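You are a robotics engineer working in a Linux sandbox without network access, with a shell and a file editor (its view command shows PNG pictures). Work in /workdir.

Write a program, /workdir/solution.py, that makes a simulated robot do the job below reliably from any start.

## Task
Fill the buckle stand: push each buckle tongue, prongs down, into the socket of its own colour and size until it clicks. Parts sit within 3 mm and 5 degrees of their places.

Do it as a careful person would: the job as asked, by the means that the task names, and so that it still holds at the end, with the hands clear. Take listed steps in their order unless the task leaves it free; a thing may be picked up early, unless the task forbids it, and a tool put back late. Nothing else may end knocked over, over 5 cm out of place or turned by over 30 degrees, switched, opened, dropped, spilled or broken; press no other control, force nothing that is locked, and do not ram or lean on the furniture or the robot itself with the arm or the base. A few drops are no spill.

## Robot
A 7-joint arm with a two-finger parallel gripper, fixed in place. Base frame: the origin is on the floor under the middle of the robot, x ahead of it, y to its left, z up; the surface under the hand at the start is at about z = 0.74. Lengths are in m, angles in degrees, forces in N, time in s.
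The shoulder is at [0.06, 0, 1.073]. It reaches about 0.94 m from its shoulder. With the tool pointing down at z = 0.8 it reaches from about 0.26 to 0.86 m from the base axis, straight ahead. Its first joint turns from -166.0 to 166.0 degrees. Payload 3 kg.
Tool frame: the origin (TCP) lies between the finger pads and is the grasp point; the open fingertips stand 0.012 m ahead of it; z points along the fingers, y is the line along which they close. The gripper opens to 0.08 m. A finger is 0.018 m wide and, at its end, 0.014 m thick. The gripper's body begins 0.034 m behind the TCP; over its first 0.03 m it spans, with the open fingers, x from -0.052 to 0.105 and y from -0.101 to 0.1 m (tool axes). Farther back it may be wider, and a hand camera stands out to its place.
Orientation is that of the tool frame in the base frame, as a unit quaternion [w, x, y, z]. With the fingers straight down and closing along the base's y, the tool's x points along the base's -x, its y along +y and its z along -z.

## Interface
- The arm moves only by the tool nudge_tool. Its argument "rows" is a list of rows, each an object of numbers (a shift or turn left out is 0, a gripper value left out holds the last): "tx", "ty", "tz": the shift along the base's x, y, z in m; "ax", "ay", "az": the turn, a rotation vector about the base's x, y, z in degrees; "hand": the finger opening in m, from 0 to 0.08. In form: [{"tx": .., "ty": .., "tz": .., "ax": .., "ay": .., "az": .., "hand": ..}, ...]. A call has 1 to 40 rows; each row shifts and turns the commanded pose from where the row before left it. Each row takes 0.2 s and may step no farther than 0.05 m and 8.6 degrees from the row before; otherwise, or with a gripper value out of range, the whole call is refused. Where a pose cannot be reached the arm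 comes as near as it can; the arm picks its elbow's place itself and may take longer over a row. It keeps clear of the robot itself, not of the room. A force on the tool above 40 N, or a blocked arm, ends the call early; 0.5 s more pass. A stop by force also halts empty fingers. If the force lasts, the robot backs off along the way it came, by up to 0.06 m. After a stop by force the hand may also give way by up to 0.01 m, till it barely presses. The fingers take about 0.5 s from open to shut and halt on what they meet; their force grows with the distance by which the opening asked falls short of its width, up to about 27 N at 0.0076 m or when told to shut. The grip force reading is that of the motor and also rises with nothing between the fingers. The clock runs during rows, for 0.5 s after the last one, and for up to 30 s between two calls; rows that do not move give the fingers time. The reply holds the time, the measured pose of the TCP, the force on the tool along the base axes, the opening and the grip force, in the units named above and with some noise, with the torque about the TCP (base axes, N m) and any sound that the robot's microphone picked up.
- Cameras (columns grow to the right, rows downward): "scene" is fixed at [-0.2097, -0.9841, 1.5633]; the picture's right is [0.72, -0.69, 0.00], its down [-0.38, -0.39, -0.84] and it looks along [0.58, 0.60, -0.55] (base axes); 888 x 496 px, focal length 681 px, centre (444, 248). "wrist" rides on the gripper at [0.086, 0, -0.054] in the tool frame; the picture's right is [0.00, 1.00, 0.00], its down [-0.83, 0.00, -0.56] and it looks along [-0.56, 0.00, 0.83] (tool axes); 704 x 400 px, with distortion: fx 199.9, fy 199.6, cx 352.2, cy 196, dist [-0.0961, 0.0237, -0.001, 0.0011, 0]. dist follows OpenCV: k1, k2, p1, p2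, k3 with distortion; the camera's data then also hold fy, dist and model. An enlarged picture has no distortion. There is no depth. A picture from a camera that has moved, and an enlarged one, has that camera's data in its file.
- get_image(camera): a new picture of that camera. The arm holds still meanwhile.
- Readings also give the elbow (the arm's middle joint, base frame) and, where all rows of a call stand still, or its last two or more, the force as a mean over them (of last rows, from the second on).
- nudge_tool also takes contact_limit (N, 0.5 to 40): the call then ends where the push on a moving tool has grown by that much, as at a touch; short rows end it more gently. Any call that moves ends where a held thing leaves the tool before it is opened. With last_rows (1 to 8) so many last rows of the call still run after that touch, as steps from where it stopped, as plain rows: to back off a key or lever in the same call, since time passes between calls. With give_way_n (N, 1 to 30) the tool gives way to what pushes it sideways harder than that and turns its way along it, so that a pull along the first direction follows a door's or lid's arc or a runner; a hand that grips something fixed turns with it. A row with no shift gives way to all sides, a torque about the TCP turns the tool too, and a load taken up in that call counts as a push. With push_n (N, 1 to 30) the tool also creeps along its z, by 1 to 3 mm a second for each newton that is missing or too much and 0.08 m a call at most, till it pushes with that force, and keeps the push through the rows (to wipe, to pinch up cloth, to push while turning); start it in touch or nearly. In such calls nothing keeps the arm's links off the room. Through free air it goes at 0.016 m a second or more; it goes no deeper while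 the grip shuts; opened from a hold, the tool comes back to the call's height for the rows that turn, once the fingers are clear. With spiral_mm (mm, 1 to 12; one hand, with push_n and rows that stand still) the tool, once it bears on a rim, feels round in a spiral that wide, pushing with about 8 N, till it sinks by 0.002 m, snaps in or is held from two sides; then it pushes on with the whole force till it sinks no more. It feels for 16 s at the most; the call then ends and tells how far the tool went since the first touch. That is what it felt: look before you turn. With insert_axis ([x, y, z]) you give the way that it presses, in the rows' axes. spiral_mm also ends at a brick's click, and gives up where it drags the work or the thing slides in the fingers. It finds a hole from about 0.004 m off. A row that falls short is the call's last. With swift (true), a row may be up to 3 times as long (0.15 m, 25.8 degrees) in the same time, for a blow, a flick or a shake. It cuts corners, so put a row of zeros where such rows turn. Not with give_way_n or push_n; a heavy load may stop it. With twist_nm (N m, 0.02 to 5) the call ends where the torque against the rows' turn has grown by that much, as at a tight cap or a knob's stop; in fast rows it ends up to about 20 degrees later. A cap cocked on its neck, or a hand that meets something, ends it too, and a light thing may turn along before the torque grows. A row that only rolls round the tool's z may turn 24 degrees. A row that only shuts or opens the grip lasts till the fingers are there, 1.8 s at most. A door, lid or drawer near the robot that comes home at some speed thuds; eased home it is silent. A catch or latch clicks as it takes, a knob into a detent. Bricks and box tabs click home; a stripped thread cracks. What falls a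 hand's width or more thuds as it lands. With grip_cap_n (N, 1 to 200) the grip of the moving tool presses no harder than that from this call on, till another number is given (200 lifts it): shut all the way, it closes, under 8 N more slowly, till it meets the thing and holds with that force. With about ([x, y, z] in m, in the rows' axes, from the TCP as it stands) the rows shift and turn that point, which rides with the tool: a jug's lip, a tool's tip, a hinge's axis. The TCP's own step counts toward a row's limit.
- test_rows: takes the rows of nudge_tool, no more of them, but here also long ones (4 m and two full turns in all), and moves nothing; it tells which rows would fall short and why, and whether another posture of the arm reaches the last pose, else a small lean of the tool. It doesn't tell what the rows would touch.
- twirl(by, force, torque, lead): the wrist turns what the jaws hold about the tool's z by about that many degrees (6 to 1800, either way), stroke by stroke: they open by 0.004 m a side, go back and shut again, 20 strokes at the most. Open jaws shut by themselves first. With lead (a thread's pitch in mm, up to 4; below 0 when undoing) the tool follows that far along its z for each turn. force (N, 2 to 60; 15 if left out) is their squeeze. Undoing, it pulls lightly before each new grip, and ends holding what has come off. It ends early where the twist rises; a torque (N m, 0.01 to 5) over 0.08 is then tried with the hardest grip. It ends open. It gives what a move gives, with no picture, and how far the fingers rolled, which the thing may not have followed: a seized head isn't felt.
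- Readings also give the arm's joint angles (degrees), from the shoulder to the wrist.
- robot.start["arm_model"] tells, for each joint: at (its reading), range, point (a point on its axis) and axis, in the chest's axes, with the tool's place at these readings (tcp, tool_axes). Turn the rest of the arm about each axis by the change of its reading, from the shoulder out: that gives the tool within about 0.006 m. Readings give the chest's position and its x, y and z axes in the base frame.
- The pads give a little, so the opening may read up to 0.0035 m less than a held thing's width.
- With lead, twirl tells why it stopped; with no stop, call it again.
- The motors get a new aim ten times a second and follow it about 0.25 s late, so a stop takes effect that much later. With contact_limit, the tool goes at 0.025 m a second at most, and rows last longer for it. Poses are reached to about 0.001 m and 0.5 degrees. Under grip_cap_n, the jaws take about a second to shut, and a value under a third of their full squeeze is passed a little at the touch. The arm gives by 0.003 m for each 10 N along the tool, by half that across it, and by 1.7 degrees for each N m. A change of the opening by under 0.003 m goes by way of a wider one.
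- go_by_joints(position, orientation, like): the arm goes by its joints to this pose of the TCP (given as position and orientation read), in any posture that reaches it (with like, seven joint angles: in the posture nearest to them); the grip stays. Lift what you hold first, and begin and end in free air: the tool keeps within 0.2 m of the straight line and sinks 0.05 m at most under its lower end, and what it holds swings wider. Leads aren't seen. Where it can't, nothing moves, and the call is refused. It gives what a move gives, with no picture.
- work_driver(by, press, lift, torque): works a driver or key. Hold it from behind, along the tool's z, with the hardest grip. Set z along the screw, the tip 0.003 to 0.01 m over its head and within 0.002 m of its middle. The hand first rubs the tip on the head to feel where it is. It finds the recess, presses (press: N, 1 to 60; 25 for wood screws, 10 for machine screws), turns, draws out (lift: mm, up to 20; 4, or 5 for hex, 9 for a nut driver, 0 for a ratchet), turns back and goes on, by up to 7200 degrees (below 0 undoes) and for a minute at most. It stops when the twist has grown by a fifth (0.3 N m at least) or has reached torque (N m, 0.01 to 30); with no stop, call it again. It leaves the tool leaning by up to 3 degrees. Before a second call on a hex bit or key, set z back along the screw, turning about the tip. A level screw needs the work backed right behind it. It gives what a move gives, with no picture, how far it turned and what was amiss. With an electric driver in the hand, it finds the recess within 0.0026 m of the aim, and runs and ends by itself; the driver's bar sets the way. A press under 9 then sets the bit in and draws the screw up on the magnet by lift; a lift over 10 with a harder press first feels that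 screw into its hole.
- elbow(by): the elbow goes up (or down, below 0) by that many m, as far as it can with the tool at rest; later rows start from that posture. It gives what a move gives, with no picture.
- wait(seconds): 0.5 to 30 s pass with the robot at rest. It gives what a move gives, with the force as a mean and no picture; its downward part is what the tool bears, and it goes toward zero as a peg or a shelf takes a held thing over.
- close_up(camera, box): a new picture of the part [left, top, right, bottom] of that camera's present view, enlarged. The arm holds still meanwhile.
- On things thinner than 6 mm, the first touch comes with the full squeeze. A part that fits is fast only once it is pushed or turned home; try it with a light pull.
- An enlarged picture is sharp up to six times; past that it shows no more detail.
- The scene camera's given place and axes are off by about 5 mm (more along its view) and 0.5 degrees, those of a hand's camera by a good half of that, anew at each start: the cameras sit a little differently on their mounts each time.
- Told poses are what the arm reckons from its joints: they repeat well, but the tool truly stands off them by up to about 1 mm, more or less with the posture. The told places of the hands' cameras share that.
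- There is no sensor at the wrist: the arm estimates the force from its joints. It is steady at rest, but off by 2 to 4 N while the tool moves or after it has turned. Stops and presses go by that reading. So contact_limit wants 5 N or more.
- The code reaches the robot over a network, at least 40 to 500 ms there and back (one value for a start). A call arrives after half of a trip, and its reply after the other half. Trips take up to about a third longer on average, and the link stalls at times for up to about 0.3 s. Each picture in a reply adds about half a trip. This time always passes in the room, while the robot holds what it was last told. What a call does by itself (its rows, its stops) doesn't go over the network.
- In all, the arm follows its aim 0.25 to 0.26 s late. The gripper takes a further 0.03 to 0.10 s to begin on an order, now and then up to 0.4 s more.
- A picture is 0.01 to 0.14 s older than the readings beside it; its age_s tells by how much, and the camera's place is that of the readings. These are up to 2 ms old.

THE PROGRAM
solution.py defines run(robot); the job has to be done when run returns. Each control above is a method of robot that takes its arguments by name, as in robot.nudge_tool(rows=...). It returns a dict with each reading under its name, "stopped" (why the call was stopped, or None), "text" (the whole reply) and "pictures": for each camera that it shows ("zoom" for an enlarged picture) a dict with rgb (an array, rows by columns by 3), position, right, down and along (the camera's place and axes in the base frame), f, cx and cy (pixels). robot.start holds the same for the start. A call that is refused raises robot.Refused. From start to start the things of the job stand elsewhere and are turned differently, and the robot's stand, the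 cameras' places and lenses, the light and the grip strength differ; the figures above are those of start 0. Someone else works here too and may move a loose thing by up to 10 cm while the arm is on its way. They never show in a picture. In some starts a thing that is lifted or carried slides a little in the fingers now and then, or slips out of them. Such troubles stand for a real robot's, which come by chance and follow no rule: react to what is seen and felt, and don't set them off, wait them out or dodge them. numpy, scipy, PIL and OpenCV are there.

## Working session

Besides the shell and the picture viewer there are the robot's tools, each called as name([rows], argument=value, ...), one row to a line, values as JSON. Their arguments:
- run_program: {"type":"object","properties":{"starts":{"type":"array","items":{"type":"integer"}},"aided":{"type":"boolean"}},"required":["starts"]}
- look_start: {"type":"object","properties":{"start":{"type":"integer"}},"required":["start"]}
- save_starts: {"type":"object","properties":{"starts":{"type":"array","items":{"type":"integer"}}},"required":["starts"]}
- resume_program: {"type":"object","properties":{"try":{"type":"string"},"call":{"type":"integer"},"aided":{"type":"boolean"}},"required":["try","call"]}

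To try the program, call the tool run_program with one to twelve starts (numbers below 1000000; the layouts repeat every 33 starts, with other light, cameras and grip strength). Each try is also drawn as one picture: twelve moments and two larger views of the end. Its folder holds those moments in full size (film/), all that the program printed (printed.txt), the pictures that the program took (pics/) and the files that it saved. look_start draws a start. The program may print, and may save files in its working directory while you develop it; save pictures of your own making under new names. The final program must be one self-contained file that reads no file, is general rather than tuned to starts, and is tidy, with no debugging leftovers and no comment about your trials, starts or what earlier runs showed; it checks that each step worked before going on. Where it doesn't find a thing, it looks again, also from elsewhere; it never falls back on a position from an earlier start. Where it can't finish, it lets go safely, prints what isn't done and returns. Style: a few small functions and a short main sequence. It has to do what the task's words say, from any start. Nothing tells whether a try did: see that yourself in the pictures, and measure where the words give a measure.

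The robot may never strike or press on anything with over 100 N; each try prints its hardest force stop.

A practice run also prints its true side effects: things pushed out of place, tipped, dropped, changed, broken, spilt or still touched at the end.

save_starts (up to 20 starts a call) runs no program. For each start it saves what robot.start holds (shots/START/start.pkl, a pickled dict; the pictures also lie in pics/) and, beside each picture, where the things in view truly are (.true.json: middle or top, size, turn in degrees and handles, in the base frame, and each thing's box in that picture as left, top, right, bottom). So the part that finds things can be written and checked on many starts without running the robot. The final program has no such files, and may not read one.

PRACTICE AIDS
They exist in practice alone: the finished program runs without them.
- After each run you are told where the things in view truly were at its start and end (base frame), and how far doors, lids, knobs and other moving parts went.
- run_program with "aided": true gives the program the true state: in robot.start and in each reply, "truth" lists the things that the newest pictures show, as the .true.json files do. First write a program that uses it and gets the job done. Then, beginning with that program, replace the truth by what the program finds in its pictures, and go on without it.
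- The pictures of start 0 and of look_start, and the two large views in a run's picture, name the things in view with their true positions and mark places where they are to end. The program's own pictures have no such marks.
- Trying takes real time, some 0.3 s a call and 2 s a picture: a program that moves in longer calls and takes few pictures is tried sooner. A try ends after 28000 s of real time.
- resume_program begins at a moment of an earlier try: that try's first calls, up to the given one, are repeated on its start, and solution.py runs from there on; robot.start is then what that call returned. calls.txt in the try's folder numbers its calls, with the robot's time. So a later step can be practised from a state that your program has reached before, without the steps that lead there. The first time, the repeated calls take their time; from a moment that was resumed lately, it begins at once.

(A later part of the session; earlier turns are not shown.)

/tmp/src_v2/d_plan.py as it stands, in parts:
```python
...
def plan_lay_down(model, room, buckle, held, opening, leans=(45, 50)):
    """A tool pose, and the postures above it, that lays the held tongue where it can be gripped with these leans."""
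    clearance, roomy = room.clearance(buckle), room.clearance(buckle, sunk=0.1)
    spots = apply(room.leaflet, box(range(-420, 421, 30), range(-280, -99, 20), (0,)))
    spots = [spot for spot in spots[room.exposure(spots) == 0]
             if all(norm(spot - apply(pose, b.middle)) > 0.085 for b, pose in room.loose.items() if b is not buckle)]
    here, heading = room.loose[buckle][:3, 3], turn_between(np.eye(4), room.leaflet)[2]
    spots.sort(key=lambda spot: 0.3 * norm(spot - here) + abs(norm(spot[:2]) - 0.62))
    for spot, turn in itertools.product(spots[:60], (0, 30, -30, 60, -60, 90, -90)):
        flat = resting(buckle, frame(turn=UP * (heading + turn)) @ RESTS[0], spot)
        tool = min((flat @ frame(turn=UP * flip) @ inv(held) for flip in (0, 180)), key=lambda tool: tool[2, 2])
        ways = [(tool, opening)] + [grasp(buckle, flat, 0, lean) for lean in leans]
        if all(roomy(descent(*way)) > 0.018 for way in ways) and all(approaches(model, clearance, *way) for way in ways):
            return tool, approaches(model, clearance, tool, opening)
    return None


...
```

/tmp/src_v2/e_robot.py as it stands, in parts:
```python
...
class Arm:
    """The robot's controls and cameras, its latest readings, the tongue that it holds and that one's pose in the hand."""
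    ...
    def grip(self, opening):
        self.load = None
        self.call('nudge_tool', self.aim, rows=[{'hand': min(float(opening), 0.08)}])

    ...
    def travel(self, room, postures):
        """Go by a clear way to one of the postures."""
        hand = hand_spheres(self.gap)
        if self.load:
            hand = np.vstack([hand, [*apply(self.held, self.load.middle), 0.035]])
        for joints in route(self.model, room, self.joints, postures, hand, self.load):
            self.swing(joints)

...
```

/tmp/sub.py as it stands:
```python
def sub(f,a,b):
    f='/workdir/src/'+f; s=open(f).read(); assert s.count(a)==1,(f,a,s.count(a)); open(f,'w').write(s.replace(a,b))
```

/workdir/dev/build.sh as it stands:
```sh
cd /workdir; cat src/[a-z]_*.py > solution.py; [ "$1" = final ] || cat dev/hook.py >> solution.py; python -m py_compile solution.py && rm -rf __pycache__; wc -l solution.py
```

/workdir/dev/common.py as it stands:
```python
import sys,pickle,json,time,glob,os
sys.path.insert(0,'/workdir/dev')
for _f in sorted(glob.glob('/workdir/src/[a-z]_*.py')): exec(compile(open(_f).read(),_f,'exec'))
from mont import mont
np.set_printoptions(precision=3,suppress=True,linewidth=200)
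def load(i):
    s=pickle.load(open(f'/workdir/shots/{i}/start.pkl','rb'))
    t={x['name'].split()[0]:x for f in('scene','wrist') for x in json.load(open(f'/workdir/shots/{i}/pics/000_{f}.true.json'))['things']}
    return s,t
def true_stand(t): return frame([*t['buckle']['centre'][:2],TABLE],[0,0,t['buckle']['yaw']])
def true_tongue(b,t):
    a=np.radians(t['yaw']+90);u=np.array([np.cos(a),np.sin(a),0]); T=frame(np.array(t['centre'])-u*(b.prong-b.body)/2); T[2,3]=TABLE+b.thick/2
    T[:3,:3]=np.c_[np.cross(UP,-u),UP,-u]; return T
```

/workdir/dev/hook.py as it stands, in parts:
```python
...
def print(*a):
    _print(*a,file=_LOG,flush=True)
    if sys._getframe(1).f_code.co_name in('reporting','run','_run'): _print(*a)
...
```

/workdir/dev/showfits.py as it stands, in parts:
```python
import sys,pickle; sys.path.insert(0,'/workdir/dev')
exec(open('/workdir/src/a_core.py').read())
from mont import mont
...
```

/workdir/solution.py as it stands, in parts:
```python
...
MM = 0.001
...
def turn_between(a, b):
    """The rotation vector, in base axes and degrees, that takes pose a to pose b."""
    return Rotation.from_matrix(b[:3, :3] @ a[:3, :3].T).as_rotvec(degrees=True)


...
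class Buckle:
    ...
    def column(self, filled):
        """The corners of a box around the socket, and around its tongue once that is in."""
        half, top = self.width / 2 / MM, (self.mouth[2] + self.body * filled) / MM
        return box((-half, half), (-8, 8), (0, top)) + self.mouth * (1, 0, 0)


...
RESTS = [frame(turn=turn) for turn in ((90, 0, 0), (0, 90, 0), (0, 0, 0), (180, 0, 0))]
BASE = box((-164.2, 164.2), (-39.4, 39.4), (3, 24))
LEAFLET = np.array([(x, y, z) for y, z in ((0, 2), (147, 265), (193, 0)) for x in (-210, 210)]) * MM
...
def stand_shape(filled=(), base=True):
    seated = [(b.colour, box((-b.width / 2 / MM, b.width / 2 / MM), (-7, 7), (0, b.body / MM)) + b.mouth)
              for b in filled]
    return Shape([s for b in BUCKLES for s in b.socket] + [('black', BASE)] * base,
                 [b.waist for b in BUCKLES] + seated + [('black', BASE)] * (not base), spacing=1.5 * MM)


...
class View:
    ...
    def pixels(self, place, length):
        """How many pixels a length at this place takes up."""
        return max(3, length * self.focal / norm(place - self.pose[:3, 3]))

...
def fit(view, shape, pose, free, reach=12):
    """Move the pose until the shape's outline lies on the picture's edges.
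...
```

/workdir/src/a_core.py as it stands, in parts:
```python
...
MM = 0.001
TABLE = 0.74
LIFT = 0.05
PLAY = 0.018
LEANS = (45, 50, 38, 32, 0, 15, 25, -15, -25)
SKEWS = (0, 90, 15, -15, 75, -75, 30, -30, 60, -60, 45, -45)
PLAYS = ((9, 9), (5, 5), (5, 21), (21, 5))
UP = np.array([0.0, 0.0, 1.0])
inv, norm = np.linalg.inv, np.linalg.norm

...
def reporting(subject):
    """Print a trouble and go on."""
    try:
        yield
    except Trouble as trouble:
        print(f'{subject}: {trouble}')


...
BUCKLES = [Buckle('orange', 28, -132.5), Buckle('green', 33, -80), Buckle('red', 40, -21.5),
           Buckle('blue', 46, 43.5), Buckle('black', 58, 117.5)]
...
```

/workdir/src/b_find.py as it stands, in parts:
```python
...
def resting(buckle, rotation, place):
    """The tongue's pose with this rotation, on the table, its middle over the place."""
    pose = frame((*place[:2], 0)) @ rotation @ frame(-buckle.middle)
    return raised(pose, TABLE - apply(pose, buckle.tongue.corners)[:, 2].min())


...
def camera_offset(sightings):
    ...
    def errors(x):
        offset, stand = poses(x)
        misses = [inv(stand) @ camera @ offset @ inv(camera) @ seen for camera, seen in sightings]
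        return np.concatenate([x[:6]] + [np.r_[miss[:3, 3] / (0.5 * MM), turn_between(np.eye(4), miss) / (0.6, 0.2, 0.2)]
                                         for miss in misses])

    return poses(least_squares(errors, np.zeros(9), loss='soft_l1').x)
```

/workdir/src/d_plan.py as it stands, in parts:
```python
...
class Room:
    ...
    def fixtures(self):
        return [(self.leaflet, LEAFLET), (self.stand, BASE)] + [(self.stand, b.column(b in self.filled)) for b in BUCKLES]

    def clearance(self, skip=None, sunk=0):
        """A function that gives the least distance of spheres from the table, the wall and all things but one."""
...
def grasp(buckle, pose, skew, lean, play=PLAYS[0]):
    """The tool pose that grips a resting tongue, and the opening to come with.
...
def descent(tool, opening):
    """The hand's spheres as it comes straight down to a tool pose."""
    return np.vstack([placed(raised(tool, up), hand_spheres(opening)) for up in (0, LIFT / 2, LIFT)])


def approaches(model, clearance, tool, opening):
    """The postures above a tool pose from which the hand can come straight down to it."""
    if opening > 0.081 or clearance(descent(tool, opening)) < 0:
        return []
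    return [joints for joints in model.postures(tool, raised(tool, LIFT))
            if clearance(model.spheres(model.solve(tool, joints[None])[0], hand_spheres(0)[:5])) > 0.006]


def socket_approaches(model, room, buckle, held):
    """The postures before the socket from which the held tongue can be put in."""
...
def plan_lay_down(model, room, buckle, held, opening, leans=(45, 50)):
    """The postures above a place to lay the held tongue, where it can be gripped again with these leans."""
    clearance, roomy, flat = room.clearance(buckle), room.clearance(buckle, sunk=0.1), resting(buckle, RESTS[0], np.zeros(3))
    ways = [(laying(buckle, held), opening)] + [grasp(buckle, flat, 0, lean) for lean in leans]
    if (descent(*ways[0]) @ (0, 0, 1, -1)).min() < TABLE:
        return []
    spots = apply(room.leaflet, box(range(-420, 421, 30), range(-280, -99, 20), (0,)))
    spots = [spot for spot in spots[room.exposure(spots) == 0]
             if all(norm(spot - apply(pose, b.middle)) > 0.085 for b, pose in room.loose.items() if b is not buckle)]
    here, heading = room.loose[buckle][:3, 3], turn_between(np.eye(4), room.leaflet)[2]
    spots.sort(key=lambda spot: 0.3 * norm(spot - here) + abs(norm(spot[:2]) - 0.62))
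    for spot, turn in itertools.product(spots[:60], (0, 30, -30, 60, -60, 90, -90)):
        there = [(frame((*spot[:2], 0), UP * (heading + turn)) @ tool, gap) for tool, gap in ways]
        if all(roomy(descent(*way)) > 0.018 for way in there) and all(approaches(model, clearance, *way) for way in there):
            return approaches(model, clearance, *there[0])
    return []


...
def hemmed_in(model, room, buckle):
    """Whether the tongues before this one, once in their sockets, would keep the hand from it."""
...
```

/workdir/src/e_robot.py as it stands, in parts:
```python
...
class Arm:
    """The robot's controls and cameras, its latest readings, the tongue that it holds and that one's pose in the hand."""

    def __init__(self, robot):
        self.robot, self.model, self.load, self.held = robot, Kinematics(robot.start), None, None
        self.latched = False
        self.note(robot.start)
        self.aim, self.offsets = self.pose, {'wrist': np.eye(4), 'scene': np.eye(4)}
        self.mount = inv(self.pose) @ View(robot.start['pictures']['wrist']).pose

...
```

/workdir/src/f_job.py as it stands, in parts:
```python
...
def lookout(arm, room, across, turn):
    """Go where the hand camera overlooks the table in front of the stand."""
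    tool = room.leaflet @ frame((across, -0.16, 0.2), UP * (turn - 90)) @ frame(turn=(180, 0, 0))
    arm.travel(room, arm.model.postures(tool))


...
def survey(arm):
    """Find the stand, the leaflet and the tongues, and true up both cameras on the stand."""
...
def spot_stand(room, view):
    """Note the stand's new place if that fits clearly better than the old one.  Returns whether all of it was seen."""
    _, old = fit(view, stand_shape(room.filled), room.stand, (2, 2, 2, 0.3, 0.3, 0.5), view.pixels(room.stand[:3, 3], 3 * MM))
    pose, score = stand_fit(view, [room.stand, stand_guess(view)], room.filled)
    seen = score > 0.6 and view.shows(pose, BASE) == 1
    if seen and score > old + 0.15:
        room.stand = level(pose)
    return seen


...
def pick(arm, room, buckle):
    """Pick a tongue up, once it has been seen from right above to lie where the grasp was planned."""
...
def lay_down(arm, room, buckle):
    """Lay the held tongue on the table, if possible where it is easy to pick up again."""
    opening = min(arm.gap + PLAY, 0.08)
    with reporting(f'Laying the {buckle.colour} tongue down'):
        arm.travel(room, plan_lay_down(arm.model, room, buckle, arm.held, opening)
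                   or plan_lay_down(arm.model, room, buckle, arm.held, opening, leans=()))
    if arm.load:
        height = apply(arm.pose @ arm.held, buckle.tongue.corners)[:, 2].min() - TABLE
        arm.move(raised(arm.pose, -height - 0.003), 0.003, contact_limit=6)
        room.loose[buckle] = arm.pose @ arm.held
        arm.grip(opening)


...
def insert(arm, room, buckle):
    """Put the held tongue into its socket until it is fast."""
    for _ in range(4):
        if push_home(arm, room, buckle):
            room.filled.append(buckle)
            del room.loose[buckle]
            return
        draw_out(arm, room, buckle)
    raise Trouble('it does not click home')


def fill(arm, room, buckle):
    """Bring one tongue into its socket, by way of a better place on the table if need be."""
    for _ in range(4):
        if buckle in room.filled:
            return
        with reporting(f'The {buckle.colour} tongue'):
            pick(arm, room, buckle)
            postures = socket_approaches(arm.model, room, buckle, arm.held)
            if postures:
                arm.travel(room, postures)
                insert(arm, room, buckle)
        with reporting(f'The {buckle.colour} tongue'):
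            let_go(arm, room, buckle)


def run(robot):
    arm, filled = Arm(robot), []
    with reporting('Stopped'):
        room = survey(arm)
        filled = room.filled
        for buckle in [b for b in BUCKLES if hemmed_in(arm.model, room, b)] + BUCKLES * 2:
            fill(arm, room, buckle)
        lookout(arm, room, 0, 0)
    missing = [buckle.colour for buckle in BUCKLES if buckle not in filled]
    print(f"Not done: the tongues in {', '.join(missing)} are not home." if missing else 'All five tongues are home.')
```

```bash
cd /workdir; bash dev/build.sh final; cat dev/hook.py; cat dev/inject.py; cat dev/sum.sh; cat dev/st.sh
```

```text
1027 solution.py


# ======== development hook
import pickle, sys, time, traceback
np.set_printoptions(precision=4, suppress=True, linewidth=220)
_LOG=open('log.txt','w') if __name__!='offline' else sys.stdout
_print=print
def print(*a):
    _print(*a,file=_LOG,flush=True)
    if sys._getframe(1).f_code.co_name in('reporting','run','_run'): _print(*a)
SHOTS, TRUTH, NCALL, ROOM, ARM = [], {}, [0], [None], [None]
_call, _look, _fit, _run, _tg, _mh = Arm.call, Arm.look, fit, run, tongue_guess, measure_held
def _who(n=2): 
    f=sys._getframe(n); names=[]
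    while f and f.f_code.co_name not in('run','_run','fill'):
        if f.f_code.co_name[0] not in '<_': names.append(f.f_code.co_name[:6])
        f=f.f_back
    return '/'.join(names[::-1])
def _true_tongue(b,t):
    a=np.radians(t['yaw']+90);u=np.array([np.cos(a),np.sin(a),0]); T=frame(np.array(t['centre'])-u*(b.prong-b.body)/2); T[:3,:3]=np.c_[np.cross(UP,-u),UP,-u]; return T
class _Spy:
    def __init__(s,real): s.real,s.Refused,s.start,s.last=real,real.Refused,real.start,None
    def __getattr__(s,n):
        def f(**k):
            NCALL[0]+=1; s.last=None; r=s.last=getattr(s.real,n)(**k)
            if n=='close_up' and 'heard' in r['text']: print(NCALL[0],'close_up',r['text'][r['text'].index('heard'):][:40])
            for t in r.get('truth') or []:
                key=t['name'].split()[0]; old=TRUTH.get(key); TRUTH[key]=t; a=ARM[0]
                if old and not (a.load and a.load.colour==key) and (norm(np.subtract(old['centre'],t['centre']))>.006 or abs((old['yaw']-t['yaw']+180)%360-180)>6) and not any(b.colour==key for b in (ROOM[0].filled if ROOM[0] else [])): print(f"   {NCALL[0]} MOVED {key} {old['centre']} {old['yaw']} -> {t['centre']} {t['yaw']} tilt {t.get('tilt')}")
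            return r
        return f
def _rel(arm):
    if not arm.load or 'insert' not in _who() or 'travel' in _who(): return ''
    R=ROOM[0]; T=arm.pose@arm.held; b=min(BUCKLES,key=lambda b:norm(apply(R.stand,b.mouth)-T[:3,3])); tip=apply(inv(R.stand)@T,UP*-b.prong)-b.mouth; sg=np.sign(R.stand[:3,1]@R.leaflet[:3,1])
    return f"TIP {(tip*1e3*[1,sg,1]).round(1)} sh {(tip[2]+b.prong)*1e3:.1f} Fy {arm.force@R.stand[:3,1]*sg:.1f}"
def _c(self, control, aim, **a):
    try: return _call(self, control, aim, **a)
    finally:
        r=self.robot.last
        if r is None: print(NCALL[0],'REFUSED',np.round(a.get('like',0)).astype(int))
        else:
            what=(f"{len(a['rows'])}x"+str({k:round(v,4) for k,v in a['rows'][0].items() if abs(v)>(5e-5 if k[0]=='t' else .05) or k=='hand'})+str({k:v for k,v in a.items() if k!='rows'} or '')).replace("'",'').replace(': ','') if 'rows' in a else str(np.round(a.get('like',0)).astype(int))
            extra=[l for l in r['text'].split('\n') if l.split(':')[0] not in('clock','position','orientation','contact_force','torque','finger_gap','grip_force','joint angles','elbow','chest position','chest axes','mean force') and 'joints allow' not in l]
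            print(' '.join(f"{NCALL[0]:3d} t{r['clock']:.0f} {_who()} {what} p{self.pose[:3,3]} e{((self.pose-aim)[:3,3]*1e3).round(1)} F{self.force} g{self.gap} q{self.joints.round().astype(int)}".split()),(r['stopped'] or '')[:110],_rel(self),[e for e in extra if e!=r['stopped']] or '')
def _l(self, camera, points=None):
    v=_look(self, camera, points); v.shot=dict(tag=f'{NCALL[0]} {camera} {_who()}',pic={**v.picture,'rgb':cv2.imencode('.png',v.picture['rgb'])[1]},offset=self.offsets[camera],fits=[],T=self.pose,held=self.held if self.load else None,gap=self.gap,truth=dict(TRUTH),points=points); SHOTS.append(v.shot); return v
def _name(shape): return next((b.colour for b in BUCKLES if b.tongue is shape),'stand')
def _f(view, shape, pose, free, reach=12):
    P,s=_fit(view, shape, pose, free, reach)
    if 'tongue_guess' not in (sys._getframe(1).f_code.co_qualname):
        view.shot['fits'].append((_name(shape),P,s,pose)); D=inv(pose)@P
        if len(view.shot['fits'])<4 and 'spot_s' not in _who() and (reach<view.pixels(P[:3,3],.0045) or _name(shape)!='stand'): print(f"   {view.shot['tag']} fit {_name(shape)} {s:.2f} moved {(D[:3,3]*1e3).round(1)} {turn_between(np.eye(4),D).round(1)}")
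    return P,s
def _t(view,b,place):
    P,s=_tg(view,b,place); view.shot['fits'].append((b.colour,P,s,place)); t=TRUTH.get(b.colour)
    print(f"   {view.shot['tag']} guess {b.colour} {s:.2f} at {apply(P,b.middle)} up {P[2,:3].round(2)} yaw {np.degrees(np.arctan2(-P[1,2],-P[0,2]))-90:.1f}", f"true {t['centre']} {t['yaw']} {t['tilt']}" if t else '')
    return P,s
def _m(arm):
    _mh(arm); H=arm.held; f=SHOTS[-1]['fits']
    print(f"   held {(H[:3,3]*1e3).round(1)} lean {np.degrees(np.arctan2(-H[2,2],-H[0,2])):.1f} x {H[:3,0].round(3)} tries {len(f)} best {max(x[2] for x in f):.2f}")
Arm.call, Arm.look, fit, tongue_guess, measure_held = _c, _l, _f, _t, _m
_survey=survey
def survey(arm):
    ARM[0]=arm; room=ROOM[0]=_survey(arm); o=arm.offsets
    print('SURVEY wrist',(o['wrist'][:3,3]*1e3).round(1),turn_between(np.eye(4),o['wrist']).round(2),'stand',room.stand[:3,3],turn_between(np.eye(4),room.stand).round(1),'leaflet',room.leaflet[:3,3],'true',TRUTH.get('buckle'),[b.colour for b in room.loose]); pickle.dump((room.stand,room.leaflet,o),open('room.pkl','wb')); return room
_ss=spot_stand
def spot_stand(room,view):
    old=room.stand; r=_ss(room,view); view.shot['fits']=[]
    if room.stand is not old: print(f"   {view.shot['tag']} STAND UPDATE {((room.stand-old)[:3,3]*1e3).round(1)} {turn_between(old,room.stand).round(1)}")
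    elif not r: print(f"   {view.shot['tag']} stand unseen")
    return r
def run(robot):
    try: _run(_Spy(robot))
    except Exception: print(traceback.format_exc())
    finally: pickle.dump(SHOTS,open('shots.pkl','wb'))


# ======== injected troubles
_swing, _pp, _travel = Arm.swing, plan_pick, Arm.travel
RNG=[None]; DONE=set()
def rng(arm):
    if RNG[0] is None: RNG[0]=np.random.default_rng(int(abs(arm.robot.start['pictures']['scene']['position'][0])*1e5)+SEED)
    return RNG[0]
def swing(self, joints, halvings=2):
    b=self.load
    if b and ('drop',b) not in DONE and rng(self).random()<P_DROP:
        DONE.add(('drop',b)); T=self.pose@self.held
        print(f"   INJECT drop {b.colour} at leaflet {apply(inv(ROOM[0].leaflet),T[:3,3]).round(3)} stand {apply(inv(ROOM[0].stand),T[:3,3]).round(3)}")
        self.robot.nudge_tool(rows=[{'hand':min(.08,self.gap+.008)}]); r=self.robot.nudge_tool(rows=[{'hand':0}]); print('   INJECT',r['text'].partition('heard:')[2],r['finger_gap'])
    return _swing(self, joints, halvings)
Arm.swing=swing
_st=spot_tongues
def spot_tongues(arm, room, camera, wanted=None):
    found=_st(arm,room,camera,wanted); b=wanted
    if found and ('move',b) not in DONE:
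        DONE.add(('move',b))
        if rng(arm).random()<P_MOVE:
            for _ in range(50):
                a=rng(arm).uniform(0,7); d=rng(arm).uniform(.03,.1); c=room.loose[b][:3,3]
                T=frame(c+d*np.array([np.cos(a),np.sin(a),0]),UP*rng(arm).uniform(-30,30))@frame(-c)@room.loose[b]
                if room.exposure(T[None,:3,3])[0]<.02 and norm(T[:2,3])<.85: print(f"   INJECT belief {b.colour} {d:.3f}"); room.loose[b]=T; break
    return found
_move=Arm.move
def move(self, goal, step=.03, **k):
    b=self.load
    if b and ('hover',b) not in DONE and sys._getframe(1).f_code.co_name in('align','enter'):
        if sys._getframe(1).f_code.co_name=='enter': DONE.add(('hover',b))
        if rng(self).random()<P_HOVER:
            DONE.add(('hover',b)); T=self.pose@self.held
            print(f"   INJECT drop {b.colour} in {sys._getframe(1).f_code.co_name} stand {apply(inv(ROOM[0].stand),T[:3,3]).round(3)}")
            self.robot.nudge_tool(rows=[{'hand':min(.08,self.gap+.008)}]); r=self.robot.nudge_tool(rows=[{'hand':0}]); print('   INJECT',r['text'].partition('heard:')[2],r['finger_gap'])
    return _move(self,goal,step,**k)
Arm.move=move
_sa=socket_approaches
def socket_approaches(model, room, b, held):
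    arm=ARM[0]
    if arm.load and ('stand',b) not in DONE and sys._getframe(1).f_code.co_name=='fill':
        DONE.add(('stand',b))
        if rng(arm).random()<P_STAND:
            d=(rng(arm).uniform(-.08,.08),rng(arm).uniform(-.04,0)*np.sign(room.stand[:3,1]@room.leaflet[:3,1]),0); a=rng(arm).uniform(-6,6)
            print(f"   INJECT stand belief {np.round(d,3)} {a:.0f}"); room.stand=room.stand@frame(d,UP*a)
    return _sa(model, room, b, held)
for d in /workdir/runs/$1_*; do echo "== $(basename $d)"; grep -E "MOVED|INJECT|tongue:|down:|STAND|REFUSED|Stopped|Not done|All five|Traceback|Error|heard: [^s]|heard: snap[^']|left|stopped"  $d/log.txt | grep -v "let_go.*move.*the force on the tool changed" | cut -c1-${2:-200}; done
cd /workdir; export OMP_NUM_THREADS=1 OPENBLAS_NUM_THREADS=1; (python dev/synth.py "range($1,$2,2)" > /tmp/s0.txt 2>&1 & python dev/synth.py "range($1+1,$2,2)" > /tmp/s1.txt 2>&1; wait); cat /tmp/s0.txt /tmp/s1.txt > /tmp/s.txt; wc -l /tmp/s.txt; grep -c LAY /tmp/s.txt; grep -E "FAIL|LATER|FIRST|Error|line" /tmp/s.txt | sort -n -s | head -60
```

run_program(starts=[100,101,102,103])

```text
start 100: the program ran to its end; ended at 343 s after 235 calls; force stops 0; side effects: none; picture: runs/023_start100/film.png
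truly, at the start (base frame, m): buckle stand middle [0.66, 0.377, 0.781], turned 130.0 degrees; orange buckle tongue middle [0.923, 0.132, 0.746], turned -18.0 degrees; green buckle tongue middle [0.458, 0.386, 0.746], turned -37.0 degrees; red buckle tongue middle [0.791, 0.123, 0.747], turned -32.0 degrees; blue buckle tongue middle [0.484, 0.535, 0.747], turned -52.0 degrees; black buckle tongue middle [0.58, 0.239, 0.748], turned -21.0 degrees
truly, at the end (base frame, m): buckle stand middle [0.659, 0.377, 0.781], turned 130.0 degrees; orange buckle tongue middle [0.745, 0.275, 0.805], turned 129.0 degrees; green buckle tongue middle [0.711, 0.315, 0.807], turned 130.0 degrees; red buckle tongue middle [0.674, 0.36, 0.81], turned 130.0 degrees; blue buckle tongue middle [0.632, 0.41, 0.812], turned 130.0 degrees; black buckle tongue middle [0.584, 0.466, 0.817], turned 130.0 degrees; leaflet middle [0.757, 0.529, 0.873], turned -47.0 degrees
All five tongues are home.

start 101: the program ran to its end; ended at 279 s after 226 calls; force stops 0; side effects: none; picture: runs/023_start101/film.png
truly, at the start (base frame, m): buckle stand middle [0.275, -0.54, 0.781], turned -140.0 degrees; orange buckle tongue middle [-0.017, -0.63, 0.746], turned -131.0 degrees; green buckle tongue middle [0.351, -0.281, 0.746], turned -128.0 degrees; red buckle tongue middle [0.109, -0.828, 0.747], turned 175.0 degrees; blue buckle tongue middle [0.465, -0.343, 0.747], turned -105.0 degrees; black buckle tongue middle [0.197, -0.397, 0.748], turned -146.0 degrees
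truly, at the end (base frame, m): buckle stand middle [0.275, -0.54, 0.781], turned -140.0 degrees; orange buckle tongue middle [0.377, -0.454, 0.805], turned 40.0 degrees; green buckle tongue middle [0.337, -0.488, 0.807], turned 40.0 degrees; red buckle tongue middle [0.292, -0.525, 0.81], turned 40.0 degrees; blue buckle tongue middle [0.242, -0.567, 0.812], turned 40.0 degrees; black buckle tongue middle [0.186, -0.615, 0.817], turned 40.0 degrees; leaflet middle [0.397, -0.67, 0.873], turned -134.0 degrees
All five tongues are home.

start 102: the program ran to its end; ended at 350 s after 232 calls; force stops 0; side effects: none; picture: runs/023_start102/film.png
truly, at the start (base frame, m): buckle stand middle [0.692, -0.085, 0.781], turned 101.0 degrees; orange buckle tongue middle [0.478, -0.401, 0.746], turned -63.0 degrees; green buckle tongue middle [0.557, 0.016, 0.746], turned -81.0 degrees; red buckle tongue middle [0.687, -0.5, 0.747], turned -149.0 degrees; blue buckle tongue middle [0.702, 0.141, 0.747], turned -76.0 degrees; black buckle tongue middle [0.559, -0.23, 0.748], turned -76.0 degrees
truly, at the end (base frame, m): buckle stand middle [0.692, -0.085, 0.781], turned 101.0 degrees; orange buckle tongue middle [0.716, -0.216, 0.805], turned 100.0 degrees; green buckle tongue middle [0.707, -0.165, 0.807], turned 100.0 degrees; red buckle tongue middle [0.696, -0.107, 0.81], turned 100.0 degrees; blue buckle tongue middle [0.684, -0.043, 0.812], turned 100.0 degrees; black buckle tongue middle [0.67, 0.03, 0.817], turned 101.0 degrees; leaflet middle [0.879, -0.18, 0.873], turned -90.0 degrees
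All five tongues are home.

start 103: the program ran to its end; ended at 297 s after 199 calls; force stops 0; side effects: none; picture: runs/023_start103/film.png
truly, at the start (base frame, m): buckle stand middle [0.566, -0.121, 0.781], turned -99.0 degrees; orange buckle tongue middle [0.384, -0.437, 0.746], turned -61.0 degrees; green buckle tongue middle [0.427, 0.169, 0.746], turned -95.0 degrees; red buckle tongue middle [0.571, -0.416, 0.747], turned -88.0 degrees; blue buckle tongue middle [0.606, 0.205, 0.747], turned -113.0 degrees; black buckle tongue middle [0.438, -0.061, 0.748], turned -81.0 degrees
truly, at the end (base frame, m): buckle stand middle [0.566, -0.121, 0.781], turned -99.0 degrees; orange buckle tongue middle [0.587, 0.01, 0.805], turned 80.0 degrees; green buckle tongue middle [0.579, -0.042, 0.807], turned 81.0 degrees; red buckle tongue middle [0.569, -0.099, 0.81], turned 82.0 degrees; blue buckle tongue middle [0.559, -0.164, 0.812], turned 81.0 degrees; black buckle tongue middle [0.547, -0.237, 0.817], turned 81.0 degrees; leaflet middle [0.753, -0.125, 0.873], turned -88.0 degrees
All five tongues are home.
```

View /workdir/runs/023_start100/film.png

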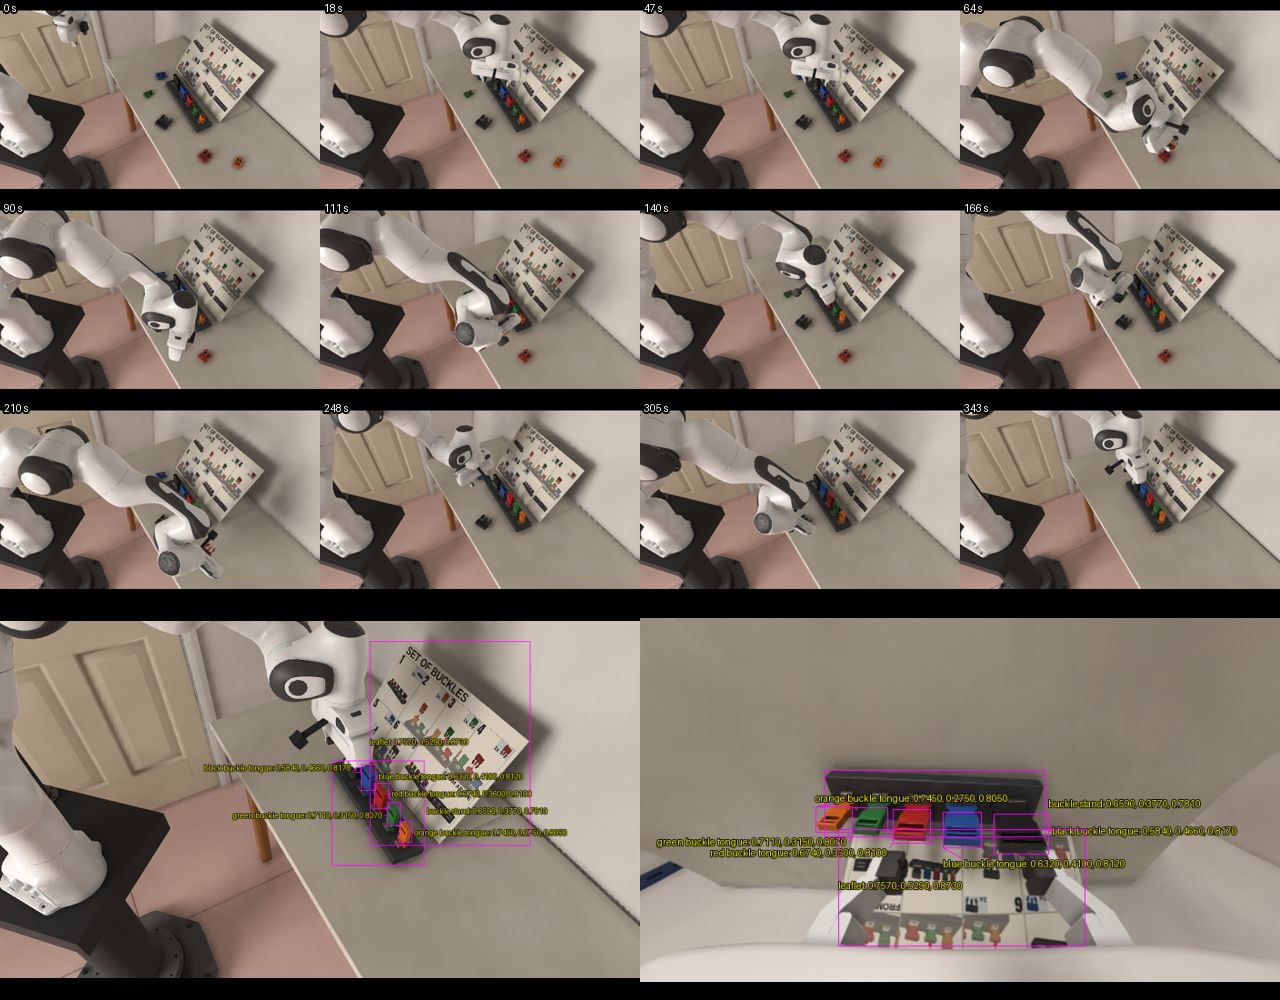

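```bash
cd /workdir; cp -r src /tmp/src_v3; cp solution.py /tmp/solution_v3.py; ls runs/023_start100; head -30 runs/023_start100/calls.txt | cut -c1-220; grep -c . runs/023_start100/calls.txt; grep -i -E "snap|pop" runs/023_start100/calls.txt | cut -c1-250 | head
```

```text
calls.txt
film
film.png
pics
printed.txt
solution.py
1 0.2 s close_up
2 1.2 s close_up
3 6.2 s go_by_joints
4 7.6 s go_by_joints
5 9.0 s go_by_joints
6 9.3 s close_up
7 11.9 s go_by_joints
8 13.4 s go_by_joints
9 13.7 s close_up
10 16.3 s go_by_joints
11 18.0 s go_by_joints
12 18.3 s close_up
13 19.6 s close_up
14 21.0 s close_up
15 22.1 s close_up
16 23.2 s close_up
17 25.7 s close_up
18 26.9 s close_up
19 28.5 s close_up
20 30.6 s close_up
21 31.6 s close_up
22 32.8 s close_up
23 39.7 s close_up
24 41.1 s close_up
25 42.1 s close_up
26 46.9 s nudge_tool
27 48.2 s go_by_joints
28 49.6 s go_by_joints
29 51.3 s go_by_joints
30 51.5 s close_up
235
```

```bash
cd /workdir; ls runs/023_start100/pics | head -10; ls runs/023_start100/film; python - <<'E'
import cv2,glob
f=sorted(glob.glob('runs/023_start102/film/*'))
print(f)
im=cv2.imread(f[0]); print(im.shape)
cv2.imwrite('dev/t.png',cv2.resize(im,None,fx=1.6,fy=1.6,interpolation=cv2.INTER_CUBIC))
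E
```

```text
000_scene.json
000_scene.png
000_wrist.json
000_wrist.png
001_zoom.json
001_zoom.png
002_zoom.json
002_zoom.png
007_zoom.json
007_zoom.png
00_0s.png
01_18s.png
02_47s.png
03_64s.png
04_90s.png
05_111s.png
06_140s.png
07_166s.png
08_210s.png
09_248s.png
10_305s.png
11_343s.png
['runs/023_start102/film/00_0s.png', 'runs/023_start102/film/01_25s.png', 'runs/023_start102/film/02_43s.png', 'runs/023_start102/film/03_66s.png', 'runs/023_start102/film/04_82s.png', 'runs/023_start102/film/05_107s.png', 'runs/023_start102/film/06_128s.png', 'runs/023_start102/film/07_162s.png', 'runs/023_start102/film/08_194s.png', 'runs/023_start102/film/09_241s.png', 'runs/023_start102/film/10_283s.png', 'runs/023_start102/film/11_350s.png']
(400, 640, 3)
```

View /workdir/dev/t.png

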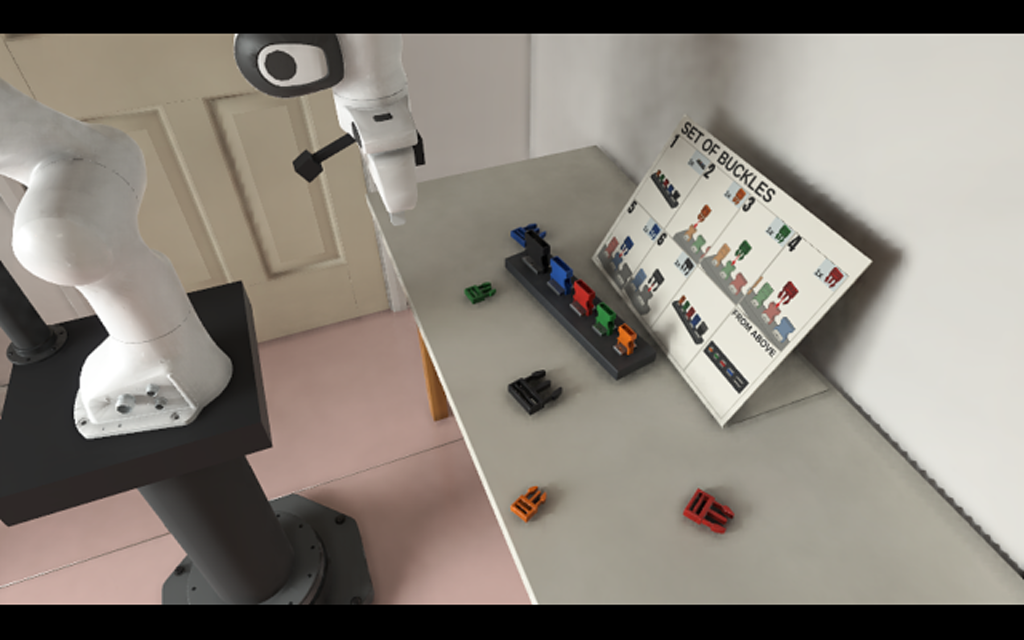

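```bash
cd /workdir; cat dev/synth.py; time bash dev/st.sh 0 100
```

```text
exec(open('/workdir/dev/common.py').read())
L=pickle.load(open('dev/layouts.pkl','rb'))
def gap(A,B): return max((np.c_[P[:,:2],np.ones(len(P))]@ConvexHull(Q[:,:2]).equations.T).min(0).max() for P,Q in((A,B),(B,A)))
def jitter(T,rng,d,a,about=None):
    c=T[:3,3] if about is None else about
    return frame(c+np.r_[rng.uniform(-d,d,2),0],UP*rng.uniform(-a,a))@frame(-c)@T
def synth(seed,moved=0):
    rng=np.random.default_rng(seed); pick=lambda:L[rng.integers(33)]
    A=pick(); leaf=jitter(A['leaf'],rng,.03,3)
    while True:
        st=jitter(pick()['stand'],rng,.01,3)
        if gap(apply(st,BASE),LEAFLET)>.016: break
    T={}
    for b in BUCKLES:
        for n in range(2000):
            t=jitter(pick()['tong'][b.colour],rng,.03+moved,15); P=apply(t,b.tongue.corners)
            if gap(P,apply(st,BASE))>.022 and gap(P,LEAFLET)>.025 and all(gap(P,apply(u,c.tongue.corners))>.018 for c,u in T.items()) and .35<norm(apply(leaf@t,b.middle)[:2]) and norm(apply(leaf@t,b.middle)-(.06,0,1.073))<.947 and -.32<apply(t,b.middle)[1]<.1: break
        T[b]=t
    room=Room(leaf@st,leaf)
    for b in BUCKLES: room.loose[b]=leaf@T[b]; room.seen_table.append(apply(room.loose[b],b.tongue.corners))
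    return Kinematics(A['start']),room,np.array(A['start']['joint angles'])
def do(k,room,q,b,out):
    for rep in range(4):
        tool,op,post=plan_pick(k,room,b); held=inv(tool)@room.loose[b]
        path=route(k,room,q,post,hand_spheres(op)); out.append(f"pick sk{np.degrees(np.arccos(min(1,abs(held[1,0])))):.0f} op{op*1000:.0f} cl{room.clearance(b,.1)(descent(tool,op))*1000:.0f} {np.degrees(np.arcsin(tool[2,0])):.0f}"); q=path[-1]
        hand=np.vstack([hand_spheres(op),[*apply(held,b.middle),0.035]])
        post=socket_approaches(k,room,b,held)
        if post: break
        lay=plan_lay_down(k,room,b,held,op)
        path=route(k,room,q,lay,hand,b); out.append("LAY"); q=path[-1]; room.loose[b]=raised(k.forward(q[None])[0][0],-LIFT)@held
    path=route(k,room,q,post,hand,b); out.append(f"ins h{k.forward(path)[0][:,2,3].max()-TABLE:.2f}"); del room.loose[b]; room.filled.append(b)
    return path[-1]
if __name__=='__main__':
  for i in eval(sys.argv[1]):
    k,room,q=synth(i); 
    try:
        for across,turn in ((-0.05,-50),(0,0),(0.05,50)):
            q=route(k,room,q,k.postures(room.leaflet @ frame((across, -0.16, 0.2), UP * (turn - 90)) @ frame(turn=(180, 0, 0))),hand_spheres(.08))[-1]
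    except Trouble as e: print(i,'FAIL lookout',across,turn)
    for rnd,bs in enumerate(([b for b in BUCKLES if hemmed_in(k,room,b)],BUCKLES,BUCKLES)):
      for b in bs:
        if b in room.filled: continue
        out=['FIRST']*(rnd==0);t0=time.time(); p=apply(room.loose[b],b.middle)
        try: q=do(k,room,q,b,out)
        except Trouble as e: out.append(('FAIL ' if rnd==2 else 'LATER ')+str(e)+f' r{norm(p[:2]):.2f} at {apply(inv(room.leaflet),p)[:2]}')
        print(i,b.colour,'%.1fs'%(time.time()-t0),' | '.join(out),flush=True)
500 /tmp/s.txt
53
12 blue 5.8s FIRST | pick sk30 op73 cl9 25 | LAY | pick sk0 op63 cl27 45 | ins h0.14
61 red 5.9s FIRST | pick sk15 op62 cl8 25 | LAY | pick sk0 op57 cl54 45 | ins h0.14
real	6m43.297s
user	12m21.900s
sys	0m0.492s
```

```bash
cd /workdir; cat /tmp/sub.py; python - <<'E'
exec(open('/tmp/sub.py').read())
s=open('src/f_job.py').read()
i=s.index('def fill(arm, room, buckle):')
s=s[:i]+'''def fill(arm, room, buckle):
    """Pick a tongue up and, if the hand can take it there as it is held, put it into its socket."""
    pick(arm, room, buckle)
    postures = socket_approaches(arm.model, room, buckle, arm.held)
    if postures:
        arm.travel(room, postures)
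        insert(arm, room, buckle)


def attempt(step, arm, room, buckle):
    """Try a step with one tongue.  If that is still held afterwards, it is laid where it is easier to grip."""
    for action in (step, let_go):
        with reporting(f'The {buckle.colour} tongue'):
            action(arm, room, buckle)


def run(robot):
    arm, filled = Arm(robot), []
    with reporting('Stopped'):
        room = survey(arm)
        filled = room.filled
        for buckle in BUCKLES:
            if hemmed_in(arm.model, room, buckle):
                attempt(pick, arm, room, buckle)
        for buckle, _ in itertools.product(BUCKLES * 2, range(TRIES)):
            if buckle not in filled:
                attempt(fill, arm, room, buckle)
        lookout(arm, room, 0, 0)
    missing = ', '.join(buckle.colour for buckle in BUCKLES if buckle not in filled)
    print(f'Not done. Sockets still to fill: {missing}.' if missing else 'All five tongues are home.')
'''
open('src/f_job.py','w').write(s)
sub('f_job.py','''    for _ in range(4):
        if push_home''','''    for _ in range(TRIES):
        if push_home''')
sub('a_core.py','''TABLE = 0.74
LIFT = 0.05
PLAY = 0.018
LEANS = (45, 50, 38, 32, 0, 15, 25, -15, -25)
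SKEWS = (0, 90, 15, -15, 75, -75, 30, -30, 60, -60, 45, -45)
PLAYS = ((9, 9), (5, 5), (5, 21), (21, 5))
''','''TABLE = 0.74
LIFT = 0.05  # the hand comes straight down from this height, and goes back up to it
TRIES = 4
# The ways to grip a resting tongue, the best first; see grasp().
LEANS = (45, 50, 38, 32, 0, 15, 25, -15, -25)
SKEWS = (0, 90, 15, -15, 75, -75, 30, -30, 60, -60, 45, -45)
PLAYS = ((9, 9), (5, 5), (5, 21), (21, 5))
''')
sub('f_job.py','opening = min(arm.gap + PLAY, 0.08)','opening = min(arm.gap + 0.018, 0.08)')
E
grep -n "PLAY\b" src/*.py dev/*.py; awk 'length>120{print FILENAME":"FNR": "length}' src/*.py
sed -i "s/not in('run','_run','fill')/not in('run','_run','fill','attempt')/" dev/hook.py; cat dev/margins.py
```

```text
def sub(f,a,b):
    f='/workdir/src/'+f; s=open(f).read(); assert s.count(a)==1,(f,a,s.count(a)); open(f,'w').write(s.replace(a,b))
dev/t2.py:14:        h=hand_spheres(size+PLAY); d=min(cl(placed(raised(tool,z),h)) for z in (0,.05))
dev/t3.py:18:    tool,size=grasp(b,L,skew,lean); h=hand_spheres(min(.08,size+PLAY)); ps=k.postures(tool,raised(tool,.05))
src/b_find.py:93: 121
src/d_plan.py:10: 122
src/d_plan.py:96: 125
src/d_plan.py:107: 123
src/e_robot.py:4: 122
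src/f_job.py:59: 126
import re,sys,glob,numpy as np
for f in sorted(glob.glob(f'/workdir/runs/{sys.argv[1]}_*/log.txt')):
    out=[];h=None;prev=None;slides=[]
    for l in open(f):
        m=re.search(r'held \[(.*?)\] lean ([-\d.]+)',l)
        if m:
            h=np.array(m[1].split(),float);lean=float(m[2])
            if prev is not None and (np.abs(h-prev[0]).max()>1.5 or abs(lean-prev[1])>3): slides.append(f'{c[:3]} {(h-prev[0]).round(0)} {lean-prev[1]:.0f}')
            prev=h,lean
        if '{hand' in l: prev=None
        m=re.search(r'fit (orange|green|red|blue|black)',l)
        if m: c=m[1]
        if 'press/move' in l and 'contact_limit' in l:
            a=np.radians(lean); sh=re.search(r'sh ([-\d.]+)',l)[1]
            out.append(f"{c[:3]} m{(h[0]-9)*np.cos(a)+(h[2]-12)*np.sin(a):.1f} l{lean:.0f} sh{sh}"+('' if 'snap' in l else ' NOSNAP'))
        if 'pop' in l: out[-1]+=' POP'
    print(f.split('/')[-2],' | '.join(out),'SLIDES' if slides else '',*slides)
```

```bash
cd /workdir; python - <<'E'
exec(open('/tmp/sub.py').read())
sub('b_find.py','''        return np.concatenate([x[:6]] + [np.r_[miss[:3, 3] / (0.5 * MM), turn_between(np.eye(4), miss) / (0.6, 0.2, 0.2)]
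                                         for miss in misses])
''','''        shifts = [miss[:3, 3] / (0.5 * MM) for miss in misses]
        turns = [turn_between(np.eye(4), miss) / (0.6, 0.2, 0.2) for miss in misses]
        return np.concatenate([x[:6]] + shifts + turns)
''')
sub('d_plan.py','''        return [(self.leaflet, LEAFLET), (self.stand, BASE)] + [(self.stand, b.column(b in self.filled)) for b in BUCKLES]
''','''        columns = [(self.stand, b.column(b in self.filled)) for b in BUCKLES]
        return [(self.leaflet, LEAFLET), (self.stand, BASE)] + columns
''')
sub('d_plan.py','''    clearance, roomy, flat = room.clearance(buckle), room.clearance(buckle, sunk=0.1), resting(buckle, RESTS[0], np.zeros(3))
''','''    clearance, roomy = room.clearance(buckle), room.clearance(buckle, sunk=0.1)
    flat = resting(buckle, RESTS[0], np.zeros(3))
''')
sub('d_plan.py','''        if all(roomy(descent(*way)) > 0.018 for way in there) and all(approaches(model, clearance, *way) for way in there):
''','''        if all(roomy(descent(*way)) > 0.018 and approaches(model, clearance, *way) for way in there):
''')
sub('e_robot.py','''"""The robot's controls and cameras, its latest readings, the tongue that it holds and that one's pose in the hand."""''','''"""The robot's controls, cameras and latest readings.  load is the buckle in the hand, held its pose there."""''')
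sub('f_job.py','''    _, old = fit(view, stand_shape(room.filled), room.stand, (2, 2, 2, 0.3, 0.3, 0.5), view.pixels(room.stand[:3, 3], 3 * MM))
''','''    reach = view.pixels(room.stand[:3, 3], 3 * MM)
    _, old = fit(view, stand_shape(room.filled), room.stand, (2, 2, 2, 0.3, 0.3, 0.5), reach)
''')
# keep the cheap test ahead of the dear one
sub('d_plan.py','''        if all(roomy(descent(*way)) > 0.018 and approaches(model, clearance, *way) for way in there):
            return approaches(model, clearance, *there[0])
''','''        free = all(roomy(descent(*way)) > 0.018 for way in there)
        if free and all(approaches(model, clearance, *way) for way in there):
            return approaches(model, clearance, *there[0])
''')
E
awk 'length>120{print FILENAME":"FNR": "length}' src/*.py
bash dev/build.sh; cat dev/inject.py >> solution.py; echo "SEED,P_DROP,P_MOVE,P_STAND,P_HOVER=1,0.08,0.6,0.0,0.12" >> solution.py
```

```text
1113 solution.py
```

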